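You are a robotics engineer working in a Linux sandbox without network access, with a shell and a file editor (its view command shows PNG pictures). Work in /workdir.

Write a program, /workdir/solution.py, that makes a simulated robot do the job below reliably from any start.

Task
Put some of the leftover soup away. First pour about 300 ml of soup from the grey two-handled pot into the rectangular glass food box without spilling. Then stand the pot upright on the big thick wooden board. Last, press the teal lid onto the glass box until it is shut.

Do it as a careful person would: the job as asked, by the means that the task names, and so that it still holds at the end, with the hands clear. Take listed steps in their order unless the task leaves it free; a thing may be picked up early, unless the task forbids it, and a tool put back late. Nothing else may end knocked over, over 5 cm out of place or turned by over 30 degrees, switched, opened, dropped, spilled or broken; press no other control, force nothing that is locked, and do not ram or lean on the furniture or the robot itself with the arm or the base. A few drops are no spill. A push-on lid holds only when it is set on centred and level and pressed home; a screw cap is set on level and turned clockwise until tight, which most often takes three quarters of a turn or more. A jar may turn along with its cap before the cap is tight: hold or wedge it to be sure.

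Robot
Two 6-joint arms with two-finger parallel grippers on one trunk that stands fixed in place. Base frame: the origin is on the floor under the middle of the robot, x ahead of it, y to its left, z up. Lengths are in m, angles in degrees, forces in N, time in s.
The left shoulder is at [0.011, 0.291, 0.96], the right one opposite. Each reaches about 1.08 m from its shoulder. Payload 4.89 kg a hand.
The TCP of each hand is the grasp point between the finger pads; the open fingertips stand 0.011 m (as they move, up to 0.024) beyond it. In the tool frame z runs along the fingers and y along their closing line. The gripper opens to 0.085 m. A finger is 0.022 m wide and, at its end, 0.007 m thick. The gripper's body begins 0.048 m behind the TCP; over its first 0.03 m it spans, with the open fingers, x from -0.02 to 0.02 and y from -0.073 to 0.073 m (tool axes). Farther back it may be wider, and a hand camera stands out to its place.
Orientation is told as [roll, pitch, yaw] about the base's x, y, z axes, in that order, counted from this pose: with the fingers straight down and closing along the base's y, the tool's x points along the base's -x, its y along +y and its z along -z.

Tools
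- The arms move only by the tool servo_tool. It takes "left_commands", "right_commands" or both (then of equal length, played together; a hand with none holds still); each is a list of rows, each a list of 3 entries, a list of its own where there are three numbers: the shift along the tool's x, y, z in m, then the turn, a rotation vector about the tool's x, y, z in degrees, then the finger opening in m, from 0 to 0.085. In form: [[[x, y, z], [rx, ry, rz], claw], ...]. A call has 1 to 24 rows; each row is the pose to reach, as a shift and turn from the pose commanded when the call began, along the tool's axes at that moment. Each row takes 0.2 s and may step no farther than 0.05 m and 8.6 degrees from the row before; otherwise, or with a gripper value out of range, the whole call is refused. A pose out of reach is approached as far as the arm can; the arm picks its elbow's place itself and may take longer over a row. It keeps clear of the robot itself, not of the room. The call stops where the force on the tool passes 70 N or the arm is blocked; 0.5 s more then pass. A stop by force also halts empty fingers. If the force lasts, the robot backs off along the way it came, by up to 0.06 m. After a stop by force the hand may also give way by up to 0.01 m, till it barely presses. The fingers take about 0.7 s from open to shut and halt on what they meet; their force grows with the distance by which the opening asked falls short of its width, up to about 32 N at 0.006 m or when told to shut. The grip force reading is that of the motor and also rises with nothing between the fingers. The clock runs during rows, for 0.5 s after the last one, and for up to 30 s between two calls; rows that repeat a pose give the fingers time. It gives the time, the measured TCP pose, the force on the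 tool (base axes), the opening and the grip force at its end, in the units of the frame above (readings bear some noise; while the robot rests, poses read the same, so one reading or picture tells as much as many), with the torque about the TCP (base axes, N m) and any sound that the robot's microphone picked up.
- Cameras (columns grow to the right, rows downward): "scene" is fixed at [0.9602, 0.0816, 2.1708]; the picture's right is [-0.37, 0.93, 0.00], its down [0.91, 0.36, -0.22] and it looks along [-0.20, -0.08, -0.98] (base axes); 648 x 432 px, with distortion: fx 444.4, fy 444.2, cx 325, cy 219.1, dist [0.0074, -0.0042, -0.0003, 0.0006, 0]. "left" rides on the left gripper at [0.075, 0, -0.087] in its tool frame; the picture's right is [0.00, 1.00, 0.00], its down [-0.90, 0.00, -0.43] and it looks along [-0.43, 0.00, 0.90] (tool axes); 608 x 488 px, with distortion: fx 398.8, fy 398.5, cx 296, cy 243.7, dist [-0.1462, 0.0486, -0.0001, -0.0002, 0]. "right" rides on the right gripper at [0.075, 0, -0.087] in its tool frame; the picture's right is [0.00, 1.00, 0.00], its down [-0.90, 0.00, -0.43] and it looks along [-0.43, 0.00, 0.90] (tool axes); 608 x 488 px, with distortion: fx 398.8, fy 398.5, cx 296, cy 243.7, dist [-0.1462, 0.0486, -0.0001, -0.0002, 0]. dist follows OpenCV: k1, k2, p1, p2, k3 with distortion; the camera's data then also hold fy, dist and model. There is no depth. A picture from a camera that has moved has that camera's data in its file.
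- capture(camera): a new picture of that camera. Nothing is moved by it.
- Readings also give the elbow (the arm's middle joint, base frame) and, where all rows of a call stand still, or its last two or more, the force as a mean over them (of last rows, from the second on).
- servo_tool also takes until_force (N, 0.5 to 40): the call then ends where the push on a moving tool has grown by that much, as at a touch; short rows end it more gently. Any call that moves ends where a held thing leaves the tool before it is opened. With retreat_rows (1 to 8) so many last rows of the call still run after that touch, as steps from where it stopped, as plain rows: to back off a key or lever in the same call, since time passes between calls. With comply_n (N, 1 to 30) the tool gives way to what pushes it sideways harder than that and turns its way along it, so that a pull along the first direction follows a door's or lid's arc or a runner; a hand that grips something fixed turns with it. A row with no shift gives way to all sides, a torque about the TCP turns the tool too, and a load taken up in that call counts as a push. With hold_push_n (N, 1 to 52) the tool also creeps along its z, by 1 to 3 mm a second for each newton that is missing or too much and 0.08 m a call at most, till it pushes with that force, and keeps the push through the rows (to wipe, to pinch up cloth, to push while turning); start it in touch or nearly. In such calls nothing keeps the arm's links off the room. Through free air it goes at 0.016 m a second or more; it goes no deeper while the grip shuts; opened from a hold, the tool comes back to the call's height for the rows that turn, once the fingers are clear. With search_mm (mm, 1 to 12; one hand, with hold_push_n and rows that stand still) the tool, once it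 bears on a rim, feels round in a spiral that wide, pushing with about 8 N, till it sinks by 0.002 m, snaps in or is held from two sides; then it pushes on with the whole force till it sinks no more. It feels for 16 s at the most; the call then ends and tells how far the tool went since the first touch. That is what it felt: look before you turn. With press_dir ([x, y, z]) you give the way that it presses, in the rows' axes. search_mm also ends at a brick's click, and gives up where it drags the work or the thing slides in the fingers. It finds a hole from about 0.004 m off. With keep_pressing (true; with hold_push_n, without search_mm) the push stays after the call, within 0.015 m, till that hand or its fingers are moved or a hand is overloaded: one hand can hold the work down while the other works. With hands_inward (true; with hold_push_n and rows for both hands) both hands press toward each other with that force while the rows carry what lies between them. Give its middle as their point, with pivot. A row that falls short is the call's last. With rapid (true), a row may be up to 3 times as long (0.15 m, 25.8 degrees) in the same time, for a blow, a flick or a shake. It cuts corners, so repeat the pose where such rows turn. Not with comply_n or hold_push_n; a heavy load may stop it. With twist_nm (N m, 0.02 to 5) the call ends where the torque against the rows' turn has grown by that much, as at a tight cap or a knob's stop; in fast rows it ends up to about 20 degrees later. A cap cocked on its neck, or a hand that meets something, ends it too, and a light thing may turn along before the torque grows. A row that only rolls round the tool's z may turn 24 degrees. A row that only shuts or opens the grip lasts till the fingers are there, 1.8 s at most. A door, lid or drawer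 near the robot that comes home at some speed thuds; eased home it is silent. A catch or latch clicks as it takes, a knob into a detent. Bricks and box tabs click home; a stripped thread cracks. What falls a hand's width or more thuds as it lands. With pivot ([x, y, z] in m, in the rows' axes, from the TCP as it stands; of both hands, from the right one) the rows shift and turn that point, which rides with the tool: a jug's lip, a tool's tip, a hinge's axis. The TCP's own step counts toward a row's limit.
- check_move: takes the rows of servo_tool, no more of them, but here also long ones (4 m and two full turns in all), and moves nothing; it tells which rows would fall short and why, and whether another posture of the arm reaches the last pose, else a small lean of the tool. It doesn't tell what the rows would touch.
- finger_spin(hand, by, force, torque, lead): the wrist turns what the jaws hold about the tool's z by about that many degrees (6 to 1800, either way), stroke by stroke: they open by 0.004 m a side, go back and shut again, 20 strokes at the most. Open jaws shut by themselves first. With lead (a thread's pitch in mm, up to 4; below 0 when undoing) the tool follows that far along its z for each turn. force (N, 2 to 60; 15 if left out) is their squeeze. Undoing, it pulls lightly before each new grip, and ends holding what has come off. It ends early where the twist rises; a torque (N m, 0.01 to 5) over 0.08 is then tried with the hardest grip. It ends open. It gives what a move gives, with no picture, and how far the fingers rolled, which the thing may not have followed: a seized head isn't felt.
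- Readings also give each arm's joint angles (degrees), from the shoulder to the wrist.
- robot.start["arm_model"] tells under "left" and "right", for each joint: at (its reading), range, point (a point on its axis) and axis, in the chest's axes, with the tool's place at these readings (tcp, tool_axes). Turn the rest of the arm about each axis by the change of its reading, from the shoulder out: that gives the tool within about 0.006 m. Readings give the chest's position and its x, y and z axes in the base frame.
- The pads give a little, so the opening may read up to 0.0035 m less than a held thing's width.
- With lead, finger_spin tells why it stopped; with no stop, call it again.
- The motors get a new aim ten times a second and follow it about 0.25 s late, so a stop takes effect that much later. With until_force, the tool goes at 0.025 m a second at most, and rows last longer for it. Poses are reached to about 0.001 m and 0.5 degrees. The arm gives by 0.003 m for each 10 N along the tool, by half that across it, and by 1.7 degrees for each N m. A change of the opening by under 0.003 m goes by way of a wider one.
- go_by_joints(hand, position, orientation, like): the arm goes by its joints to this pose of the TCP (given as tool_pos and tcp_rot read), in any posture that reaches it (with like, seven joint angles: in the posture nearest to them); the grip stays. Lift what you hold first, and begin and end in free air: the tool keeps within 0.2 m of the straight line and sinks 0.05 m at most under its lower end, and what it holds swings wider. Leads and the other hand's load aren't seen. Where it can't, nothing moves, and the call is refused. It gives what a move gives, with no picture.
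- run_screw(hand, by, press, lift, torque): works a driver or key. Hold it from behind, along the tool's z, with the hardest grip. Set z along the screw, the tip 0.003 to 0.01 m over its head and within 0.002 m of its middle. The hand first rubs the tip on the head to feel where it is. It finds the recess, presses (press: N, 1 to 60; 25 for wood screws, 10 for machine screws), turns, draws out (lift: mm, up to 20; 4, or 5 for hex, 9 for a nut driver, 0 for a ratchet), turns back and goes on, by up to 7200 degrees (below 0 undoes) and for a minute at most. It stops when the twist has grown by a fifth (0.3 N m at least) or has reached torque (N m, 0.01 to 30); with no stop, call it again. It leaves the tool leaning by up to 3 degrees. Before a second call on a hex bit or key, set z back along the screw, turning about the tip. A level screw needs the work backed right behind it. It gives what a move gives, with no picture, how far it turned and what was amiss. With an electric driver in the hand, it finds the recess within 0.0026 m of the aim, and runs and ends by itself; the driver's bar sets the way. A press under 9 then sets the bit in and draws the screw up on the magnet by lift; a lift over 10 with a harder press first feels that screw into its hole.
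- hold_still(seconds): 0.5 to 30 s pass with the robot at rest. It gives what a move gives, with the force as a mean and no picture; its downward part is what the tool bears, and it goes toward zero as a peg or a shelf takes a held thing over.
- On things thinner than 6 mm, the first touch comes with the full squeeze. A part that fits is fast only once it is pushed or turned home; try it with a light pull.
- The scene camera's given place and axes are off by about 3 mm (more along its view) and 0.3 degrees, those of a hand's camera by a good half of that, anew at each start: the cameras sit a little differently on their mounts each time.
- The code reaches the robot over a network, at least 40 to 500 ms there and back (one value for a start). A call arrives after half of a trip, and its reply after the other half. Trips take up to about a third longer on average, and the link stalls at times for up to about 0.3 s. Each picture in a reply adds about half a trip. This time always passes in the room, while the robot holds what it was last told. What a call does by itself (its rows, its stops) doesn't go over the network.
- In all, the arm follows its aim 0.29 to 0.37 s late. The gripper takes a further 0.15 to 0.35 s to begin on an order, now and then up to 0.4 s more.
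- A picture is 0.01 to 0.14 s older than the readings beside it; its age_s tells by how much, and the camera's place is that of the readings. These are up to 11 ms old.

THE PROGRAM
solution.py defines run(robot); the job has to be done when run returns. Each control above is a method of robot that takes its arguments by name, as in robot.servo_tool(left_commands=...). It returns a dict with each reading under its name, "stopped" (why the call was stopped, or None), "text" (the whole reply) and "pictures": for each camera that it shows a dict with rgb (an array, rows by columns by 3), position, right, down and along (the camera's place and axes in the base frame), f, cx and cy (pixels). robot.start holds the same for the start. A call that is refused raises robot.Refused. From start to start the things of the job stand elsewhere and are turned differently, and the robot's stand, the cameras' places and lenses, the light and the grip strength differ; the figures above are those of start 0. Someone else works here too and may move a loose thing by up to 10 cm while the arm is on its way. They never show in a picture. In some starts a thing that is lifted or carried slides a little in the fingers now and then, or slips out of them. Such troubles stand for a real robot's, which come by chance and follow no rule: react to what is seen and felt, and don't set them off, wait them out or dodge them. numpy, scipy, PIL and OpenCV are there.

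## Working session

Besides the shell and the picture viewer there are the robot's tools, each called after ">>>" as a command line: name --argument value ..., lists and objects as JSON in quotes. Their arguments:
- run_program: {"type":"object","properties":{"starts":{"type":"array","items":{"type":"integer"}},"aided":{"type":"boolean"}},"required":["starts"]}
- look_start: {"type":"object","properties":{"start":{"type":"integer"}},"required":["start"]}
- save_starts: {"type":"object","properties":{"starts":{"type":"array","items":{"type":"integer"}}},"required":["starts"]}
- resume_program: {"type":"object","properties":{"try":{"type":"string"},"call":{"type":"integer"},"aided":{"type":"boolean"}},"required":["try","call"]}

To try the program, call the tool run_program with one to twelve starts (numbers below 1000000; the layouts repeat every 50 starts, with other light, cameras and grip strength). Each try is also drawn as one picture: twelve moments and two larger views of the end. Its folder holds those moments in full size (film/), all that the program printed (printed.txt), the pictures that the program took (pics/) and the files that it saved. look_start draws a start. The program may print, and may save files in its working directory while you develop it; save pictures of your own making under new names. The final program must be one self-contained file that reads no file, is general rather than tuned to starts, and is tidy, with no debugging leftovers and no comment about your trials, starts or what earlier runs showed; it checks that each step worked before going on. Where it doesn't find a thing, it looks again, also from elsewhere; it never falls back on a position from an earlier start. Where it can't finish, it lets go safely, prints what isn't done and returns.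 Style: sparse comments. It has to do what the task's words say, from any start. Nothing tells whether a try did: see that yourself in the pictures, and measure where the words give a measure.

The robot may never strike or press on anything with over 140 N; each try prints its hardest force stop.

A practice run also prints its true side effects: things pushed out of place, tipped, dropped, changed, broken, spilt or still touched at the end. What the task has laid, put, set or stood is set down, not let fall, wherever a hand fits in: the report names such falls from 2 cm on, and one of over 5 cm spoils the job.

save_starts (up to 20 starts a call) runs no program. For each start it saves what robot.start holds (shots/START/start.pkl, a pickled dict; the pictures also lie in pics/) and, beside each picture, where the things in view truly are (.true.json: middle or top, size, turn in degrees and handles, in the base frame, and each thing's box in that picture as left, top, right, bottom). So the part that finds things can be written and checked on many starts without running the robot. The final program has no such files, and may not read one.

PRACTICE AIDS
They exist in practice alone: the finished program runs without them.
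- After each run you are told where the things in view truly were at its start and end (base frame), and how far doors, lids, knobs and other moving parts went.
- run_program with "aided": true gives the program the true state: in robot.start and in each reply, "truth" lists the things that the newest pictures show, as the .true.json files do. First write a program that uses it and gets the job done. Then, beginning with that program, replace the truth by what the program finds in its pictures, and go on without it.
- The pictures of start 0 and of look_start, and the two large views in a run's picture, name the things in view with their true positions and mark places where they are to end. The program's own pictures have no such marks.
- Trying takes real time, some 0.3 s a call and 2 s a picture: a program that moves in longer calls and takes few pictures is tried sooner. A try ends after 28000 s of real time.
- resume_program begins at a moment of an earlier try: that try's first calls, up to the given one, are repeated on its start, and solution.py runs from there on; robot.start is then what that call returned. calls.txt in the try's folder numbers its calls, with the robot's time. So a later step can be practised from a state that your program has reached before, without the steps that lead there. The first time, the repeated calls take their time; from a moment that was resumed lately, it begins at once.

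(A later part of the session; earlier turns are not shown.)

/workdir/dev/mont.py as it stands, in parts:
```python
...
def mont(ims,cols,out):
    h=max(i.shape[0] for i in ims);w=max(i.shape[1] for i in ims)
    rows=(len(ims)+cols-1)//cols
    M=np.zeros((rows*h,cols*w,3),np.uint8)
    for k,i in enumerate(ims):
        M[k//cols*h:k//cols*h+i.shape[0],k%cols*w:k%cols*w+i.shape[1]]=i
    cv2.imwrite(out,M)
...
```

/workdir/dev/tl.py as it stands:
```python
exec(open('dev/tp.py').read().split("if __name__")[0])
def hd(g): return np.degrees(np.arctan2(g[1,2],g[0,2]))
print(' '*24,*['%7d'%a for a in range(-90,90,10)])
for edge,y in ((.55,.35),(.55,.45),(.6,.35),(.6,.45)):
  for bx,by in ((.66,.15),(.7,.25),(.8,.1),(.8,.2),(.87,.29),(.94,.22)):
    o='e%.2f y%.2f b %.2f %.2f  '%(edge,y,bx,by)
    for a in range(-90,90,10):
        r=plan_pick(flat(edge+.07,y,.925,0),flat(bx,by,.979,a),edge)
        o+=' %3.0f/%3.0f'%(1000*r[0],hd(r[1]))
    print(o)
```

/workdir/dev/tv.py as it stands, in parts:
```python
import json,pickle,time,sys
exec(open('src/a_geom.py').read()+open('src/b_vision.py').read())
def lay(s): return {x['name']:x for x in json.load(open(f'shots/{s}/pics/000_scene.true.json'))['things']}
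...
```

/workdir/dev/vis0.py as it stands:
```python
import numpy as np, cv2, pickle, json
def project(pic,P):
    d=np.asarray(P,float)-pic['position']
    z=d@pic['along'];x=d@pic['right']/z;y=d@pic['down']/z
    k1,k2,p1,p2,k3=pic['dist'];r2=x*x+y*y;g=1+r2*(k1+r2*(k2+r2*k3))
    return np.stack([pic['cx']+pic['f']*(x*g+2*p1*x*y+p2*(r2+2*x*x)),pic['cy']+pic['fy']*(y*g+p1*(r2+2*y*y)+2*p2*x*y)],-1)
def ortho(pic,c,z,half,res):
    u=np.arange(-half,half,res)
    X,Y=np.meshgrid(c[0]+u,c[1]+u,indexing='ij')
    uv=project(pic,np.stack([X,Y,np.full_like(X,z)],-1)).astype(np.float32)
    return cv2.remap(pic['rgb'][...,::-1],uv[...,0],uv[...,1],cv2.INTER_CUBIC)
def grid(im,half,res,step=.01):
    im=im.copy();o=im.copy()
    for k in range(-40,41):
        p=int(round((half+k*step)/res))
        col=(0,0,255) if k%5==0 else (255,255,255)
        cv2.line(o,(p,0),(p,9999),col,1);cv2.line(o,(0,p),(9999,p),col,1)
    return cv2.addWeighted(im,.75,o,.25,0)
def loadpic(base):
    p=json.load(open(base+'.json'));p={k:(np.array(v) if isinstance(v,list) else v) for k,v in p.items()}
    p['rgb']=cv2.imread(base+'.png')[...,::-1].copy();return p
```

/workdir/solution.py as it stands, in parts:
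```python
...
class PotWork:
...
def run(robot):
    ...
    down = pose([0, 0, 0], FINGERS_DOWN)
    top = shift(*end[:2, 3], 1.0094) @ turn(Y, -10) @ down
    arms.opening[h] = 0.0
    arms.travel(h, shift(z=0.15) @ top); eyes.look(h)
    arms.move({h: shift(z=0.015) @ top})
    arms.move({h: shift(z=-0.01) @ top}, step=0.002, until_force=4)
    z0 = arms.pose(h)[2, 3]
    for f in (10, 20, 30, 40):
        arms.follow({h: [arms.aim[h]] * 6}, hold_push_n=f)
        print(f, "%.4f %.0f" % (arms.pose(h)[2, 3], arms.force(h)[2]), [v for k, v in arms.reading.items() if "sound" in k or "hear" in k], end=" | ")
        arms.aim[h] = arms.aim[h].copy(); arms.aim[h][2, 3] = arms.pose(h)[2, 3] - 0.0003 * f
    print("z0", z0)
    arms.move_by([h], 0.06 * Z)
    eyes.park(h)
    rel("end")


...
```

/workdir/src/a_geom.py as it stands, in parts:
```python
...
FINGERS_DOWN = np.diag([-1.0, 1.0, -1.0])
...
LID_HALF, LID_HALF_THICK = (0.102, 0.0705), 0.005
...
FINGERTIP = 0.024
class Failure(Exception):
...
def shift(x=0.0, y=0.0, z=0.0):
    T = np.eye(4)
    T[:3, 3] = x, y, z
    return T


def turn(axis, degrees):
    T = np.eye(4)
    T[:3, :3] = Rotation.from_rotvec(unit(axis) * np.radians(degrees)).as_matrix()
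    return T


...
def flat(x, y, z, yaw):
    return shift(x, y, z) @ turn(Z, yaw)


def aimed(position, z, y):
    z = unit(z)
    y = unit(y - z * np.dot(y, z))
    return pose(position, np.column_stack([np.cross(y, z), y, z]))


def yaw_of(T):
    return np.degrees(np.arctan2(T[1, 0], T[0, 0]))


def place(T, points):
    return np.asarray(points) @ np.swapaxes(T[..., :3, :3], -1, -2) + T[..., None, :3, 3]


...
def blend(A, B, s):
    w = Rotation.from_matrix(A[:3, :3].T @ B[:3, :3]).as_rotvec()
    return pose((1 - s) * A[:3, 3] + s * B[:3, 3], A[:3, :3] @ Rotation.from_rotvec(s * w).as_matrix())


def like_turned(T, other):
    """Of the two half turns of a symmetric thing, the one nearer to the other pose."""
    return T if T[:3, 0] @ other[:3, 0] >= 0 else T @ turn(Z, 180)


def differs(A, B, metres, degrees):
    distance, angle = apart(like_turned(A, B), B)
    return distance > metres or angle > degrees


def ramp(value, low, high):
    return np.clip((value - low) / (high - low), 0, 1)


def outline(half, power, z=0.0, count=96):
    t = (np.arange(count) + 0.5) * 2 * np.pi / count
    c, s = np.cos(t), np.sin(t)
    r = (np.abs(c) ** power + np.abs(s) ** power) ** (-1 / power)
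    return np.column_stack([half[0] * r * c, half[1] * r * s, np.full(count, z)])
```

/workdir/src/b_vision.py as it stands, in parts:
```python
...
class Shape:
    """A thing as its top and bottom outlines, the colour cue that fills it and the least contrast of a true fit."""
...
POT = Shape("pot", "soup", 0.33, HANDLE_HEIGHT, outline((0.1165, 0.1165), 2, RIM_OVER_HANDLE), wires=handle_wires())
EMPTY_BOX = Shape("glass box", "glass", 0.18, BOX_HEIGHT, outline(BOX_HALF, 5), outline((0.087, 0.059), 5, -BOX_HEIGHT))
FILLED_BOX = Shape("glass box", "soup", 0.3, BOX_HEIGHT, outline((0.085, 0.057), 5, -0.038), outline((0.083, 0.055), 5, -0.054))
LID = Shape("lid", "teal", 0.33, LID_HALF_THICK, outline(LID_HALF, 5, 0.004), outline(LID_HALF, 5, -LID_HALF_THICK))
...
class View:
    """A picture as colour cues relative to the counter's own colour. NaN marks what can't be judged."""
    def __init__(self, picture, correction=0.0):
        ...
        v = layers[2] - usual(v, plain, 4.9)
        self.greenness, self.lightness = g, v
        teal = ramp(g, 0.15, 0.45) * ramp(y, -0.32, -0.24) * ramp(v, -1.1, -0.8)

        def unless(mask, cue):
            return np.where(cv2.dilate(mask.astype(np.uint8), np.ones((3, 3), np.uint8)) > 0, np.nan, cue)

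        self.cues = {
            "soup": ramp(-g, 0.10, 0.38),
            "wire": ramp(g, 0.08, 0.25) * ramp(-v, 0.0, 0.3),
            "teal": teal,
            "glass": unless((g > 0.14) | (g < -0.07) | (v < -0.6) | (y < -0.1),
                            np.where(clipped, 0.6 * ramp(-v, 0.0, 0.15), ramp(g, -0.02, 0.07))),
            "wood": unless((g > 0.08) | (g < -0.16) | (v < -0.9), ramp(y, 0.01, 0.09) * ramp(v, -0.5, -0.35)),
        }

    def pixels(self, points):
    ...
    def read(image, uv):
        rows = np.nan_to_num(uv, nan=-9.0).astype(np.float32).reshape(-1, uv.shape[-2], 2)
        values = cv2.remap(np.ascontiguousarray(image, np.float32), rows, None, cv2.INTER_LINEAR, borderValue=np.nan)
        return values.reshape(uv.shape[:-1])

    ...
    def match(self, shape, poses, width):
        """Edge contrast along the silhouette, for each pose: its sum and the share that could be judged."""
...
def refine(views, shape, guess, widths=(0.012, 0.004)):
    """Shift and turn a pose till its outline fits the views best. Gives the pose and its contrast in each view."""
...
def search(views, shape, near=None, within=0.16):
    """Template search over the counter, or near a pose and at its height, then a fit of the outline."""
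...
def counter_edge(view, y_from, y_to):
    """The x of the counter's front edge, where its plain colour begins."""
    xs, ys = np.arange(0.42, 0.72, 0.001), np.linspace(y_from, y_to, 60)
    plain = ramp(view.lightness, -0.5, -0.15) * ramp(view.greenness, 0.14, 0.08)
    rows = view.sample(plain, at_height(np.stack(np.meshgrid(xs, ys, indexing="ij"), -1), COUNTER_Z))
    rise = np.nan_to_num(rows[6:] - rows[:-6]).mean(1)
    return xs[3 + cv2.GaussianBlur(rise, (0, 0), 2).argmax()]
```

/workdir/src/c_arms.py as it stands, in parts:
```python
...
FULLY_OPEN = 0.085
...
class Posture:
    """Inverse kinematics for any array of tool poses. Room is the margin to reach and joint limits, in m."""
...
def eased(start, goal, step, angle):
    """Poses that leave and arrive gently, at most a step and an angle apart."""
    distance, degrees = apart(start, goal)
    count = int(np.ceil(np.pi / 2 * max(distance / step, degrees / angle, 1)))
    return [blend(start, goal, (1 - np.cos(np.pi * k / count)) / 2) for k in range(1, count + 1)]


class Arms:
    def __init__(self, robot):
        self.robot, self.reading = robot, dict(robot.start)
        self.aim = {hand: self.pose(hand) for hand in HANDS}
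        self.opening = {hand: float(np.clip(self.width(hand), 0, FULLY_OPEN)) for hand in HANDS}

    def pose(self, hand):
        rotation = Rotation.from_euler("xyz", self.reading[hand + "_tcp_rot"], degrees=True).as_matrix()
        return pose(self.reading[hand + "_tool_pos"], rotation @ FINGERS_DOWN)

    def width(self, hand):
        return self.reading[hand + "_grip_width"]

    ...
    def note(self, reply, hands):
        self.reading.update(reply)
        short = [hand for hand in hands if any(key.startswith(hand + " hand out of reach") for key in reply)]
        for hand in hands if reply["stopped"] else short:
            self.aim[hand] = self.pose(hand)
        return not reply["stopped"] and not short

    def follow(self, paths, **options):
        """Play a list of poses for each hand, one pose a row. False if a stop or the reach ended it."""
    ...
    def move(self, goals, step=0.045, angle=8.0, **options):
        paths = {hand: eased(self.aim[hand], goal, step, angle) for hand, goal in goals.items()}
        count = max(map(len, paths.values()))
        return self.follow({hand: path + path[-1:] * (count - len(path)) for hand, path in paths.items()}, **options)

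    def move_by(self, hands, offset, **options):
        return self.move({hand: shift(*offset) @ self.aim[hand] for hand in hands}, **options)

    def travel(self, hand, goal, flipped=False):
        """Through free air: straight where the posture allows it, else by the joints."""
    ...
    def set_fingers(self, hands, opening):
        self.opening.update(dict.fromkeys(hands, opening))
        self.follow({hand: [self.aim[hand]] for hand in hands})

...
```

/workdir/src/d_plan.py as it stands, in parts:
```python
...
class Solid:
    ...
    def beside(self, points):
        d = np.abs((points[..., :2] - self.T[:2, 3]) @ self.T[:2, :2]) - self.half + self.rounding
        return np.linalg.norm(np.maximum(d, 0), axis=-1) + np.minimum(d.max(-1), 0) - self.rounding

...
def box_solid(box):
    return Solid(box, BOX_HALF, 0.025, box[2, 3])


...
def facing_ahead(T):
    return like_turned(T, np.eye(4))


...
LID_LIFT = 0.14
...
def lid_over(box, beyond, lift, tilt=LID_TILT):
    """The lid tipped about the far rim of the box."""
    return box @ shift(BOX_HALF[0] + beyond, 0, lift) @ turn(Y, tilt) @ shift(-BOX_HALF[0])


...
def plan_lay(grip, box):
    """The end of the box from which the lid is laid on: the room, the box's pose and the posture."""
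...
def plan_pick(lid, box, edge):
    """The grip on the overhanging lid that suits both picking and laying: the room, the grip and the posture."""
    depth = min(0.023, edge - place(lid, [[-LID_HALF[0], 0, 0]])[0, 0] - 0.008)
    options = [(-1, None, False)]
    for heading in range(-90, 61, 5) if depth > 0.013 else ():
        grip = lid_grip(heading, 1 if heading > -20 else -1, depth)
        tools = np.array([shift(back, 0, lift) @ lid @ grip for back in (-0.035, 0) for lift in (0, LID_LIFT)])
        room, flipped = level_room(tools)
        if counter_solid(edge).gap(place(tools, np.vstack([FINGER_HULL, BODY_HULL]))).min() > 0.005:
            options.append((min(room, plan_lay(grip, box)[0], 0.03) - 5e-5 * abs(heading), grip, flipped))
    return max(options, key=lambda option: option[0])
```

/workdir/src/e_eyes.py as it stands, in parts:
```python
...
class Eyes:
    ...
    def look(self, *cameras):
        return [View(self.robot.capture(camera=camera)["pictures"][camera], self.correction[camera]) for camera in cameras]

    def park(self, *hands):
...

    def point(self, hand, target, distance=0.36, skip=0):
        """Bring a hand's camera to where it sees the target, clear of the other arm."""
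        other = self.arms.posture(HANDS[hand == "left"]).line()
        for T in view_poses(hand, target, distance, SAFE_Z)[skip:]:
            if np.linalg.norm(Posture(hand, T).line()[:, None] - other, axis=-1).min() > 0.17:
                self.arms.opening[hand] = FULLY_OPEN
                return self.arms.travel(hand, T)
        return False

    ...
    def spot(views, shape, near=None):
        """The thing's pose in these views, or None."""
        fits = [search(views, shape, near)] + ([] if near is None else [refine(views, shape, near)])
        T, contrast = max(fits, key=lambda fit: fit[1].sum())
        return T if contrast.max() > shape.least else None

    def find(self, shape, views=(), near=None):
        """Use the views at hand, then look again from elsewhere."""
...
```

```bash
cd /workdir && cut -c1-250 runs/014_start5/log.txt | head -32; echo; cut -c1-330 runs/014_start17/log.txt | tail -16; cut -c1-330 runs/014_start1/log.txt | tail -12
```

```text
   0.0    TRUTH enamel pot [0.797, -0.119, 0.969] -180.0 tilt 0 [0.92, 1.018]
   0.0    TRUTH glass food box [0.67, 0.152, 0.95] -86.0 tilt 0 [0.92, 0.979]
   0.0    TRUTH pastry board [0.92, -0.527, 0.92] -180.0 tilt 0 [0.9, 0.94]
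   0.0    TRUTH box lid [0.62, 0.35, 0.925] -180.0 tilt 0 [0.92, 0.929]
   2.4   #1 servo r [0.3997, -0.3599, 1.2698] [0.3, 0.0, 0.0] F[0.0, -1.6, 0.2] M[0.01, 0.02, 0.0] w0.0852/0 
   4.3   #2 servo l [0.5698, 0.2509, 1.3492] [0.0, -4.9, 0.0] F[-0.1, -0.6, -1.1] M[0.01, 0.02, 0.0] w0.0853/0 
   4.3   spot lid (0.6208 0.3515 0.9250 -0.1) err 0.8 1.5 -0.1 [0.64]
   4.3   spot glass box (0.6700 0.1543 0.9790 94.1) err 0.0 2.3 0.1 [0.4]
  10.1   #5 servo l [0.4901, 0.3993, 1.1147] [-89.7, -0.1, 10.1] F[-0.2, -0.4, 0.0] M[0.0, 0.01, 0.03] w0.0300/0 
  12.2   #6 servo l [0.4905, 0.399, 0.9251] [-90.0, -0.2, 10.0] F[0.5, -0.6, -0.5] M[0.0, -0.03, -0.01] w0.0300/0 
  14.2   #7 servo l [0.5129, 0.3988, 0.9256] [-89.9, -0.1, 10.3] F[-0.7, 0.7, 0.2] M[0.02, 0.0, 0.0] w0.0300/0 {'stopped': "stopped in row 5 (left hand): the force on the tool changed by as much as was asked; the commanded pose now lies on the row's 
  15.6   #8 servo l [0.5126, 0.3989, 0.9256] [-89.9, -0.2, 10.2] F[-0.09, -0.03, -0.17] M[-0.01, 0.02, -0.01] w0.0095/21 
  18.1   #9 servo l [0.5127, 0.3991, 1.0648] [-89.9, -0.2, 10.2] F[1.1, 0.5, 0.6] M[0.02, 0.02, 0.03] w0.0095/21 
  22.6   #10 go_by l [0.6399, 0.0147, 1.0801] [-88.8, 6.1, 105.6] F[1.0, 0.5, -0.5] M[-0.04, 0.01, -0.01] w0.0095/21 
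  24.8   #11 servo l [0.635, 0.0605, 1.0152] [-88.8, 6.1, 105.6] F[-0.4, 0.1, 0.5] M[-0.03, 0.0, 0.0] w0.0095/21 
  24.8    TRUTH box lid [0.674, 0.172, 1.003] -85.0 tilt 7 [0.986, 1.02]
  27.1   #13 servo l [0.6349, 0.0606, 0.9992] [-88.8, 6.0, 105.6] F[-0.6, 0.1, 1.8] M[0.16, 0.0, 0.02] w0.0095/21 
  28.7   #14 hold_ l [0.6348, 0.0606, 0.9994] [-88.9, 6.2, 105.7] F[-0.28, 0.05, 0.79] M[0.1, 0.04, 0.02] w0.0095/21 r [0.3997, -0.3598, 1.2697] [0.2, 0.0, 0.0] F[0.01, -0.2, -0.11] M[0.04, 0.01, 0.02] w0.0852/0 
  30.4   #15 servo l [0.6358, 0.0546, 0.9991] [-88.8, 6.2, 105.7] F[-0.6, 0.4, 1.3] M[0.11, 0.01, 0.04] w0.0095/21 
  32.0   #16 hold_ l [0.6358, 0.0545, 0.9991] [-88.8, 6.2, 105.7] F[-0.77, 0.07, 0.68] M[0.07, 0.06, 0.06] w0.0095/21 r [0.3997, -0.3598, 1.2697] [0.2, 0.0, 0.0] F[0.01, 0.13, 0.2] M[0.0, 0.01, 0.0] w0.0852/0 
  32.0    TRUTH box lid [0.674, 0.166, 0.988] -84.0 tilt 6 [0.972, 1.004]
  33.5   #18 servo l [0.6355, 0.0545, 1.0017] [-88.9, 6.2, 105.8] F[-0.51, 0.87, 4.45] M[0.08, 0.02, -0.01] w0.0184/0 
  36.5   #19 servo l [0.639, 0.015, 0.9988] [-88.8, 6.2, 105.7] F[0.5, -0.1, -0.2] M[0.0, -0.02, -0.01] w0.0196/0 
  36.5    TRUTH glass food box [0.669, 0.151, 0.95] -85.0 tilt 0 [0.92, 0.979]
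  36.5    TRUTH box lid [0.673, 0.164, 0.983] -83.0 tilt 3 [0.971, 0.994]
  38.6   #21 servo l [0.6383, 0.0154, 1.1696] [-88.8, 6.2, 105.7] F[0.6, 0.0, -0.2] M[0.0, 0.01, 0.0] w0.0196/0 
  44.1   #22 go_by l [0.6701, 0.1525, 1.1597] [0.0, -10.0, 0.0] F[-0.4, 0.1, -0.4] M[-0.01, 0.01, 0.01] w0.0196/0 
  46.0   #24 servo l [0.6692, 0.1535, 1.0237] [0.1, -10.0, -0.1] F[-0.2, 0.2, 0.3] M[0.0, 0.0, -0.02] w0.0000/17 
  49.1   #25 servo l [0.67, 0.1524, 1.0135] [0.0, -10.0, -0.1] F[0.0, -0.4, 1.2] M[0.02, 0.05, -0.06] w0.0000/17 {'stopped': "stopped in row 13 (left hand): the force on the tool changed by as much as was asked; the commanded pose now lies on the row
  51.1   #26 servo l [0.6702, 0.152, 1.0127] [0.0, -9.9, 0.0] F[-2.88, 0.7, 8.36] M[0.01, 0.18, 0.04] w0.0000/11 
  53.0   #27 servo l [0.6704, 0.1519, 1.0124] [0.0, -10.0, 0.0] F[-4.27, 0.96, 17.21] M[-0.02, 0.24, 0.02] w0.0000/11 
  55.0   #28 servo l [0.6712, 0.152, 1.0122] [-0.1, -10.0, 0.0] F[-7.98, 1.56, 27.13] M[-0.01, 0.39, 0.0] w0.0000/11 

  30.5    TRUTH box lid [0.934, 0.251, 0.988] 156.0 tilt 7 [0.972, 1.005]
  32.0   #18 servo l [0.8354, 0.286, 1.0005] [83.9, 1.0, -104.7] F[0.68, 0.51, 3.3] M[0.01, -0.02, 0.01] w0.0204/0 
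  34.9   #19 servo l [0.7992, 0.3035, 1.0002] [83.9, 1.0, -104.8] F[0.1, -0.2, 0.0] M[0.0, 0.0, 0.01] w0.0197/0 
  34.9    TRUTH box lid [0.933, 0.255, 0.979] 153.0 tilt 0 [0.975, 0.984]
  37.0   #21 servo l [0.8004, 0.3033, 1.1691] [83.7, 1.0, -104.7] F[0.5, 0.6, -0.6] M[-0.04, 0.0, 0.02] w0.0197/0 
  37.0   REFUSED go_by_joints it found no way there; nothing moved
  40.7   #24 servo l [0.8726, 0.2766, 1.0865] [39.4, -25.8, -48.1] F[-0.2, 0.6, -0.7] M[0.0, 0.0, -0.01] w0.0001/21 {'left hand out of reach, approached as far as the arm can': 'row 14 (row 14: joint 4 at its end (1 is at the shoulder); short by 0.014 m and 9.0 degrees)'}
  43.7   #25 servo l [0.872, 0.2772, 1.0822] [38.6, -26.3, -47.2] F[-0.5, -0.2, 0.3] M[-0.01, 0.0, 0.01] w0.0001/20 {'left hand out of reach, approached as far as the arm can': 'row 11 (row 11: joint 4 at its end (1 is at the shoulder); short by 0.003 m and 1.0 degrees)'}
  45.4   #26 servo l [0.8834, 0.2802, 1.0695] [38.6, -26.8, -46.7] F[-0.03, -0.07, 0.36] M[0.02, -0.01, 0.0] w0.0001/21 {'left hand out of reach, approached as far as the arm can': 'row 5 (row 5: joint 4 at its end (1 is at the shoulder); short by 0.0 m and 0.0 degrees)'}
  46.3   #27 servo l [0.886, 0.2813, 1.0655] [38.6, -26.8, -46.8] F[-0.3, 0.3, 0.2] M[0.03, -0.02, -0.01] w0.0001/20 {'left hand out of reach, approached as far as the arm can': 'row 1 (row 1: joint 4 at its end (1 is at the shoulder); short by 0.0 m and 0.0 degrees)'}
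  47.2   #28 servo l [0.8876, 0.2826, 1.0615] [38.6, -26.8, -46.7] F[-0.2, 0.3, -0.2] M[0.02, -0.01, 0.02] w0.0001/21 {'left hand out of reach, approached as far as the arm can': 'row 1 (row 1: joint 4 at its end (1 is at the shoulder); short by 0.0 m and 0.0 degrees)'}
  48.1   #29 servo l [0.8898, 0.2835, 1.0586] [38.6, -26.8, -46.7] F[0.3, 0.1, 0.6] M[-0.03, 0.01, 0.01] w0.0001/21 {'left hand out of reach, approached as far as the arm can': 'row 1 (row 1: joint 4 at its end (1 is at the shoulder); short by 0.0 m and 0.0 degrees)'}
  49.1   #30 servo l [0.8897, 0.2835, 1.0587] [38.6, -26.8, -46.8] F[0.2, -0.4, 0.0] M[-0.01, 0.0, 0.02] w0.0001/21 {'left hand out of reach, approached as far as the arm can': 'row 1 (row 1: joint 4 at its end (1 is at the shoulder); short by 0.016 m and 0.0 degrees)'}
  50.0   #31 servo l [0.8881, 0.2835, 1.0627] [38.6, -26.8, -46.8] F[0.6, 0.0, -0.2] M[0.0, -0.03, -0.04] w0.0001/20 {'left hand out of reach, approached as far as the arm can': 'row 1 (row 1: joint 4 at its end (1 is at the shoulder); short by 0.011 m and 0.0 degrees)'}
  54.7   #32 go_by l [0.4, 0.3599, 1.2697] [-0.1, 0.1, 0.1] F[0.1, 0.6, 0.1] M[0.01, 0.0, -0.02] w0.0001/21 
  54.7 end, real 119 s
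  50.5   #22 go_by l [0.8441, 0.2889, 1.1593] [-0.1, -10.0, 0.1] F[-0.3, 0.7, 0.0] M[-0.02, -0.01, 0.0] w0.0204/0 
  53.3   #24 servo l [0.8435, 0.2888, 1.025] [0.1, -10.0, 0.1] F[-0.5, 0.5, 0.2] M[-0.01, -0.02, 0.0] w0.0000/16 
  56.9   #25 servo l [0.8436, 0.2891, 1.0095] [0.1, -10.0, 0.1] F[-1.4, -0.3, 1.2] M[-0.01, 0.03, -0.03] w0.0000/11 {'stopped': "stopped in row 14 (left hand): the force on the tool changed by as much as was asked; the commanded pose now lies on the row's line, as far along as the tool got", 'stopped in row 14 (left hand)': "the
  59.2   #26 servo l [0.844, 0.289, 1.009] [0.2, -10.0, 0.1] F[-1.92, 0.26, 8.49] M[0.02, 0.13, 0.0] w0.0000/10 
  61.4   #27 servo l [0.8441, 0.2887, 1.0088] [0.2, -10.1, 0.1] F[-4.19, 0.85, 17.55] M[0.01, 0.24, 0.03] w0.0000/11 
  63.6   #28 servo l [0.844, 0.2887, 1.0076] [0.3, -9.9, 0.1] F[-10.04, 2.18, 26.99] M[0.06, 0.45, -0.05] w0.0000/11 {'heard': 'snap'}
  65.9   #29 servo l [0.8441, 0.2887, 1.0075] [0.2, -10.0, 0.1] F[-12.3, 0.62, 36.52] M[0.0, 0.58, -0.01] w0.0000/11 
  67.5   #30 servo l [0.8475, 0.2886, 1.046] [0.1, -10.0, 0.1] F[0.0, 0.1, 0.1] M[0.02, -0.01, 0.02] w0.0000/15 
  69.3   #31 servo l [0.8483, 0.2883, 1.15] [0.1, -10.0, 0.1] F[0.3, -0.2, 0.6] M[-0.02, -0.04, -0.03] w0.0000/16 
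  73.8   #32 servo l [0.4041, 0.3606, 1.2607] [0.0, -0.1, 0.0] F[0.5, -0.6, 0.0] M[0.02, -0.01, 0.03] w0.0000/16 
  73.8    TRUTH glass food box [0.846, 0.289, 0.95] 179.0 tilt 0 [0.92, 0.979]
  73.8 end, real 149 s
```

View /workdir/runs/014_start5/film.png

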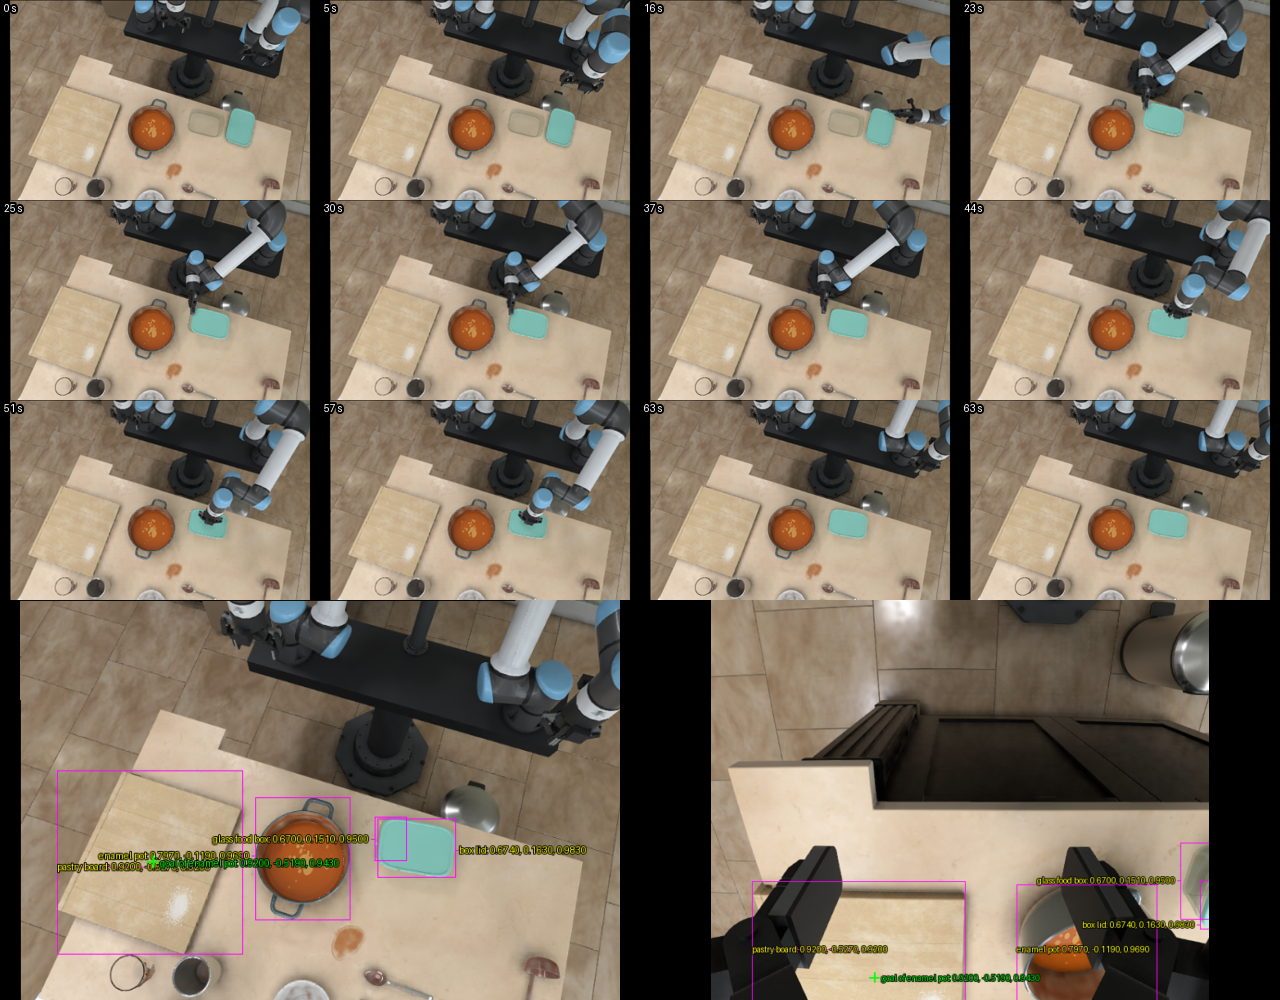

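```bash
cd /workdir && cat > /tmp/c.py <<'E'
import sys; sys.path.insert(0,'dev')
exec(open('dev/tp.py').read().split("if __name__")[0])
from vis0 import *; from mont import mont
ims=[]
for f in ('011_start2/c097_left','011_start2/c098_scene','011_start2/c101_right','013_start2/c019_scene','011_start3/c091_left','011_start3/c092_scene','011_start3/c096_right','011_start3/c068_scene'):
    d=pickle.load(open('runs/'+f+'.pkl','rb'));t=d['truth']['glass food box'];v=View(d['pic'])
    T=flat(*t['centre'][:2],.979,t['yaw'])
    F,q=refine([v],FILLED_BOX,T)
    print(f,t['centre'],t['yaw'],np.round(1000*(F[:2,3]-T[:2,3]),1),'%.1f'%((yaw_of(F)-t['yaw']+90)%180-90),q)
    uv=v.pixels(T[None,:3,3])[0];r=int(0.15*d['pic']['f']/np.linalg.norm(v.eye-T[:3,3]));k=400/(2*r)
    M=np.array([[k,0,200-k*uv[0]],[0,k,200-k*uv[1]]])
    im=cv2.warpAffine(d['pic']['rgb'][...,::-1],M,(400,400),flags=cv2.INTER_CUBIC)
    for c,col in ((FILLED_BOX.top,(255,0,0)),(FILLED_BOX.bottom,(0,255,0)),(EMPTY_BOX.top,(255,255,255))):
        for p in v.pixels(place(F,c))[::2]:
            if np.isfinite(p).all(): cv2.circle(im,tuple(np.round(M@[*p,1]).astype(int)),1,col,-1)
    ims.append(im)
mont(ims,4,'dev/m.png')
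E
python3 /tmp/c.py
```

```text
011_start2/c097_left [0.699, 0.185, 0.95] 11.0 [-0.2 -2.8] -0.2 [0.57834274]
011_start2/c098_scene [0.699, 0.185, 0.95] 11.0 [ 4.  -1.8] 0.8 [0.47018614]
011_start2/c101_right [0.699, 0.185, 0.95] 11.0 [ 0.  -2.8] -0.2 [0.6857462]
013_start2/c019_scene [0.699, 0.185, 0.95] 11.0 [ 2.7 -0.3] 0.0 [0.6425621]
011_start3/c091_left [0.921, 0.199, 0.95] 67.0 [ 4.5 -0.5] 0.3 [0.47892514]
011_start3/c092_scene [0.921, 0.199, 0.95] 67.0 [ 0.7 -9.3] -1.0 [0.601796]
011_start3/c096_right [0.921, 0.199, 0.95] 67.0 [4.5 0. ] 0.8 [0.5395971]
011_start3/c068_scene [0.921, 0.199, 0.95] 67.0 [ 0.8 -9.3] -0.5 [0.6016854]
```

View /workdir/dev/m.png

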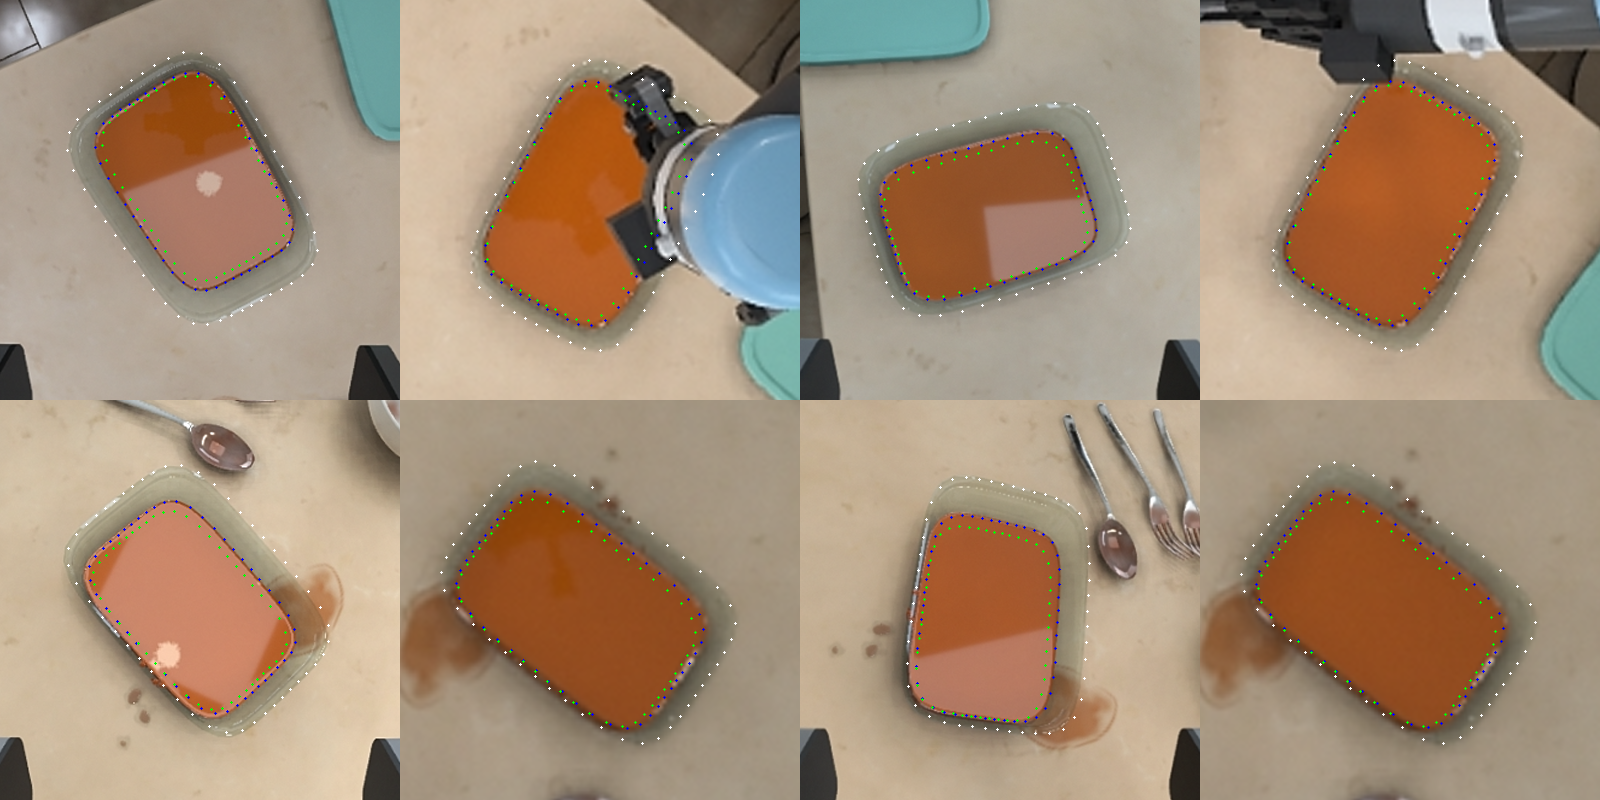

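```bash
cd /workdir && cat > /tmp/c.py <<'E'
import sys; sys.path.insert(0,'dev')
exec(open('dev/tp.py').read().split("if __name__")[0])
from scipy.optimize import minimize
for f in ('011_start2/c097_left','011_start2/c101_right','013_start2/c019_scene','011_start3/c091_left','011_start3/c096_right','011_start3/c092_scene'):
    d=pickle.load(open('runs/'+f+'.pkl','rb'));t=d['truth']['glass food box'];v=View(d['pic'])
    v.cues['soup']=ramp(-v.greenness,.1,.3)
    T=flat(*t['centre'][:2],.979,t['yaw'])
    def sh(p): return Shape('b','soup',0,0,outline((.085+p[3]/1e3,.057+p[4]/1e3),5+p[5]/3,-.036))
    def c(p): return -v.match(sh(p),(shift(p[0]/1e3,p[1]/1e3)@T@turn(Z,p[2]/2))[None],.003)[0][0]
    F,q=refine([v],sh(np.zeros(6)),T)
    r=minimize(c,[*(1000*(F[:2,3]-T[:2,3])),0,0,0,0],method='Powell');p=r.x
    e=v.eye-T[:3,3]
    print(f,np.round(p[:2],1),'yaw %.1f size %.1f %.1f pow %.1f q %.2f'%(p[2]/2,85+p[3],57+p[4],5+p[5]/3,-r.fun),'slope',np.round(-e[:2]/(e[2]+.036),2))
for s in (2,3):
  for f in ('c003_left','c004_right','c005_scene','c021_left','c022_right'):
    d=pickle.load(open(f'runs/011_start{s}/{f}.pkl','rb'));t=d['truth']['glass food box'];v=View(d['pic'])
    T=flat(*t['centre'][:2],.979,t['yaw']);F,q=refine([v],EMPTY_BOX,T)
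    tp=d['truth']['enamel pot'];P=flat(*tp['centre'][:2],1.008,tp['yaw']-90);G,q2=refine([v],POT,P)
    print(s,f,np.round(1000*(F[:2,3]-T[:2,3]),1),q.round(2),'pot',np.round(1000*(G[:2,3]-P[:2,3]),1),q2.round(2))
E
python3 /tmp/c.py
```

```text
011_start2/c097_left [-0.9 -1.6] yaw -0.2 size 85.0 58.6 pow 4.8 q 0.81 slope [ 0.23 -0.07]
011_start2/c101_right [-0.8 -2.1] yaw -0.3 size 85.6 58.6 pow 4.8 q 0.86 slope [0.19 0.17]
013_start2/c019_scene [ 2.4 -0.2] yaw -0.3 size 86.3 59.8 pow 4.7 q 0.82 slope [-0.07  0.11]
011_start3/c091_left [-1.6  1.8] yaw -0.6 size 85.8 57.0 pow 4.8 q 0.56 slope [ 0.24 -0.06]
011_start3/c096_right [1.6 0.2] yaw 0.0 size 86.2 59.4 pow 4.9 q 0.80 slope [0.35 0.24]
011_start3/c092_scene [ 1.6 -9.6] yaw -0.3 size 86.2 61.0 pow 4.7 q 0.75 slope [-0.19  0.12]
2 c003_left [ 0.2 -1. ] [0.45] pot [-0.8  2.5] [0.39]
2 c004_right [0.8 1.3] [0.2] pot [-0.5  0.3] [0.62]
2 c005_scene [2.5 0.3] [0.33] pot [3.5 0.8] [0.66]
2 c021_left [ 0. -1.] [0.46] pot [-1.5  1. ] [0.43]
2 c022_right [ 0.7 -1.3] [0.12] pot [-0.2 -0.3] [0.6]
3 c003_left [-1.  -1.3] [0.3] pot [-3.5  0.5] [0.35]
3 c004_right [ 4.8 17.5] [0.14] pot [-2.3  2.3] [0.58]
3 c005_scene [ 0.5 -8.5] [0.28] pot [ 3.2 -8.3] [0.61]
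3 c021_left [-1.2 -1.5] [0.31] pot [-3.2  0.8] [0.55]
3 c022_right [-1.3  1.8] [0.08] pot [-2.5  1.5] [0.57]
```

```bash
cd /workdir && python3 - <<'E'
import re
s=open('src/b_vision.py').read()
s=s.replace('''outline((0.085, 0.057), 5, -0.038), outline((0.083, 0.055), 5, -0.054))''','''outline((0.0857, 0.0588), 4.8, -0.037))''')
s=s.replace('''            "soup": ramp(-g, 0.10, 0.38),
''','''            "soup": ramp(-g, 0.10, 0.38),
            "soup in glass": unless(g > 0.14, ramp(-g, 0.10, 0.34)),
''').replace('''FILLED_BOX = Shape("glass box", "soup",''','''FILLED_BOX = Shape("glass box", "soup in glass",''')
open('src/b_vision.py','w').write(s)
s=open('src/d_plan.py').read()
s=s.replace('range(-90, 61, 5)','range(-65, 46, 5)')
s+='''

def plan_slide(lid, box, edge):
    """The place at the counter's edge to which the lid is slid so that it overhangs."""
    options = []
    for y in np.arange(0.25, 0.56, 0.025):
        goal = flat(edge + LID_HALF[0] - 0.035, y, lid[2, 3], 0)
        sweep = place(np.array([blend(lid, goal, s) for s in np.linspace(0.1, 1, 10)]), LID.top)
        room = min(plan_pick(goal, box, edge)[0], box_solid(box).beside(sweep).min(), 0.02)
        options.append((room - 0.02 * abs(y - lid[1, 3]), goal))
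    return max(options, key=lambda option: option[0])[1]


def plan_touch(places, apart_by):
    """A tool pose, in the lid's frame, for fingertips on the middle of the lid at each of these places."""
    options = []
    for lean, roll in itertools.product((0, 10, 20), range(-180, 180, 30)):
        tool = turn(Z, roll) @ turn(Y, -lean) @ pose([0, 0, 0], FINGERS_DOWN) @ shift(z=-apart_by)
        posture = Posture("left", np.array([shift(z=lift) @ T @ tool for T in places for lift in (0, 0.12)]))
        twist = np.abs(posture.angles[:, 5] - 90).max()
        options.append((min(posture.room.min(), 0.02) - 4e-4 * lean - 2e-5 * twist, tool))
    return max(options, key=lambda option: option[0])[1]
'''
open('src/d_plan.py','w').write(s)
s=open('src/c_arms.py').read()
s=s.replace('''        self.robot, self.reading = robot, dict(robot.start)
''','''        self.robot, self.reading, self.sounds = robot, dict(robot.start), []
''').replace('''        self.reading.update(reply)
        short''','''        self.reading.update(reply)
        self.sounds += [str(reply["heard"])] if reply.get("heard") else []
        short''')
open('src/c_arms.py','w').write(s)
s=open('src/e_eyes.py').read()
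s=s.replace('''    def point(self''','''    def go(self, hand, goal, flipped=False):
        """Take an empty hand through free air, by way of its parking place where there is no direct way."""
        if self.arms.travel(hand, goal, flipped):
            return True
        self.park(hand)
        return self.arms.travel(hand, goal, flipped)

    def point(self''').replace('return self.arms.travel(hand, T)\n','return self.go(hand, T)\n')
open('src/e_eyes.py','w').write(s)
E
cat > src/g_lid.py <<'E'


# ---------------------------------------------------------------- the lid

LID_OPENING = 0.03
HELD_LID = (0.005, 0.016)
LID_DROOP = 0.003
OPEN_FINGERTIP = 0.011


class LidWork:
    def __init__(self, arms, eyes, box, edge):
        self.arms, self.eyes, self.box, self.edge = arms, eyes, box, edge
        self.lid = None
        self.shape = FILLED_BOX

    def survey(self):
        """Find the lid, on the counter or on the box. A covered box stays where it was last seen."""
        eyes = self.eyes
        eyes.park("right")
        eyes.point("left", self.box[:3, 3])
        views = eyes.look("left")
        on_box, contrast = search(views, LID, shift(z=0.002) @ self.box, 0.08)
        if contrast[0] > LID.least and contrast[0] > search(views, LID, shift(z=-0.054) @ self.box, 0.12)[1][0]:
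            self.lid = like_turned(on_box, self.box)
            return True
        self.box = eyes.find(self.shape, views, self.box)
        self.lid = eyes.find(LID, views + eyes.look("scene"))
        eyes.point("left", self.lid[:3, 3])
        views = eyes.look("left")
        self.lid = facing_ahead(eyes.find(LID, views, self.lid))
        edge = counter_edge(views[0], self.lid[1, 3] - 0.2, self.lid[1, 3] + 0.2)
        if abs(edge - self.edge) < 0.01:
            self.edge = edge
        return False

    def holds_lid(self):
        return HELD_LID[0] < self.arms.width("left") < HELD_LID[1]

    def shut(self):
        for _ in range(9):
            if self.survey():
                if differs(self.lid, shift(z=0.002) @ self.box, 0.004, 2.5):
                    self.slide(self.box)
                if self.press():
                    return
                continue
            room, grip, flipped = plan_pick(self.lid, self.box, self.edge)
            if room < 0.003:
                self.slide(plan_slide(self.lid, self.box, self.edge))
            elif self.pick(grip, flipped):
                self.lay(grip)
        raise Failure("the lid could not be shut")

    def pick(self, grip, flipped):
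        arms = self.arms
        before = shift(-0.035) @ self.lid @ grip
        arms.opening["left"] = LID_OPENING
        if not self.eyes.go("left", shift(z=LID_LIFT + 0.05) @ before, flipped):
            return False
        if arms.move({"left": before}):
            seen = self.eyes.spot(self.eyes.look("scene"), LID, self.lid)
            if seen is None or not differs(seen, self.lid, 0.009, 5):
                arms.move({"left": self.lid @ grip}, step=0.01, until_force=6)
                arms.set_fingers(["left"], 0.0)
                if self.holds_lid():
                    return arms.move_by(["left"], LID_LIFT * Z, step=0.025)
                arms.set_fingers(["left"], LID_OPENING)
                arms.move({"left": before}, step=0.01)
        arms.move_by(["left"], (LID_LIFT + 0.05) * Z)
        return False

    def lay(self, grip):
        """Hook the far edge of the lid over the rim and draw the lower finger out. The scene camera sees both the
        box and the held lid, so that its own error drops out."""
        arms, eyes = self.arms, self.eyes
        for _ in range(4):
            seen = eyes.spot(eyes.look("scene"), self.shape, self.box)
            if seen is not None and differs(seen, self.box, 0.008, 4):
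                self.box = seen
            _, end, flipped = plan_lay(grip, self.box if seen is None else seen)
            if not arms.travel("left", lid_over(end, -0.04, 0.08) @ grip, flipped):
                raise Failure("the left arm finds no way to the box with the lid")
            arms.move({"left": lid_over(end, 0.006, 0.015) @ grip}, step=0.02)
            if not self.holds_lid():
                break
            views = eyes.look("scene")
            held = arms.pose("left") @ np.linalg.inv(grip)
            lid = eyes.spot(views, LID, shift(z=-LID_DROOP) @ held)
            if lid is not None and seen is not None:
                lid = like_turned(lid, held)
                grip = np.linalg.inv(shift(*lid[:2, 3] - held[:2, 3]) @ pose(held[:3, 3], turn(Z, yaw_of(lid) - yaw_of(held))[:3, :3] @ held[:3, :3])) @ arms.pose("left")
                grip = grip @ np.linalg.inv(arms.pose("left")) @ arms.aim["left"]
            arms.move({"left": lid_over(end, 0.006, 0.015) @ grip}, step=0.01)
            arms.move({"left": lid_over(end, 0.006, -0.001) @ grip}, step=0.004, until_force=4)
            arms.move_by(["left"], -0.006 * end[:3, 0], step=0.002, until_force=4)
            arms.set_fingers(["left"], 0.02)
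            arms.move_by(["left"], -0.04 * end[:3, 0], step=0.006)
            break
        arms.move_by(["left"], 0.17 * Z)

    def touch(self, tool, opening):
        """Come down on the lid till the fingertips feel it."""
        arms = self.arms
        arms.opening["left"] = opening
        return (self.eyes.go("left", shift(z=0.12) @ tool) and arms.move({"left": shift(z=0.015) @ tool})
                and not arms.move({"left": shift(z=-0.012) @ tool}, step=0.003, until_force=3))

    def lift_off(self):
        self.arms.move_by(["left"], 0.05 * Z, step=0.02)
        self.arms.aim["left"] = self.arms.pose("left")
        self.arms.move_by(["left"], 0.08 * Z)

    def slide(self, goal):
        """Shift and turn the lid under two fingertips."""
        arms = self.arms
        start = raised(self.lid, self.lid[2, 3] + LID_HALF_THICK)
        goal = raised(like_turned(goal, start), start[2, 3])
        tool = plan_touch([start, goal], OPEN_FINGERTIP)
        if self.touch(start @ tool, FULLY_OPEN):
            onto = arms.aim["left"] @ np.linalg.inv(start @ tool)
            path = [onto @ T @ tool for T in eased(start, goal, 0.008, 3)]
            arms.follow({"left": path[:1] * 3 + path + path[-1:] * 2}, hold_push_n=4)
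        self.lift_off()

    def press(self):
        """Press the middle of the lid till it snaps, feeling about for the seat if it doesn't at once."""
        arms = self.arms
        top = raised(self.box, self.box[2, 3] + LID_HALF_THICK)
        arms.sounds.clear()
        if self.touch(top @ plan_touch([top], FINGERTIP), 0.0):
            down = (arms.aim["left"][:3, :3].T @ -Z).tolist()
            for options in ({"hold_push_n": 35}, {"hold_push_n": 45, "search_mm": 8}):
                if not any("snap" in sound for sound in arms.sounds):
                    arms.follow({"left": [arms.aim["left"]] * 8}, press_dir=down, **options)
        self.lift_off()
        return any("snap" in sound for sound in arms.sounds)
E
cat >> src/a_geom.py <<'E'
E
python3 - <<'E'
s=open('/workdir/src/a_geom.py').read()
s=s.replace('''def aimed(''','''def raised(T, z):
    return shift(z=z - T[2, 3]) @ T


def aimed(''')
open('/workdir/src/a_geom.py','w').write(s)
E
cat > dev/x3.py <<'E'


def run(robot):
    arms = Arms(robot); eyes = Eyes(robot, arms)
    w = PotWork(arms, eyes); w.survey()
    l = LidWork(arms, eyes, w.box, w.edge); l.shape = EMPTY_BOX
    try:
        l.shut(); print("shut")
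    except Failure as e: print("FAIL", e)
    eyes.park("left"); eyes.look("scene")
E
cat src/[a-g]_*.py dev/x3.py dev/dbg.py > solution.py; python3 -c "
import ast;ast.parse(open('/workdir/solution.py').read())"; python3 dev/tl.py | cut -c1-170 | awk '{m=99;for(i=6;i<=NF;i++){split($i,a,"/"); if($i ~ /\//&& a[1]!="" && a[1]+0<m)m=a[1]+0}; print $1,$2,$4,$5,m}'
```

```text
-90 -80 -60 -50 99
e0.55 y0.35 0.66 0.15 15
e0.55 y0.35 0.70 0.25 13
e0.55 y0.35 0.80 0.10 26
e0.55 y0.35 0.80 0.20 15
e0.55 y0.35 0.87 0.29 14
e0.55 y0.35 0.94 0.22 27
e0.55 y0.45 0.66 0.15 6
e0.55 y0.45 0.70 0.25 10
e0.55 y0.45 0.80 0.10 27
e0.55 y0.45 0.80 0.20 27
e0.55 y0.45 0.87 0.29 27
e0.55 y0.45 0.94 0.22 27
e0.60 y0.35 0.66 0.15 28
e0.60 y0.35 0.70 0.25 28
e0.60 y0.35 0.80 0.10 27
e0.60 y0.35 0.80 0.20 27
e0.60 y0.35 0.87 0.29 27
e0.60 y0.35 0.94 0.22 27
e0.60 y0.45 0.66 0.15 27
e0.60 y0.45 0.70 0.25 27
e0.60 y0.45 0.80 0.10 27
e0.60 y0.45 0.80 0.20 27
e0.60 y0.45 0.87 0.29 27
e0.60 y0.45 0.94 0.22 27
```

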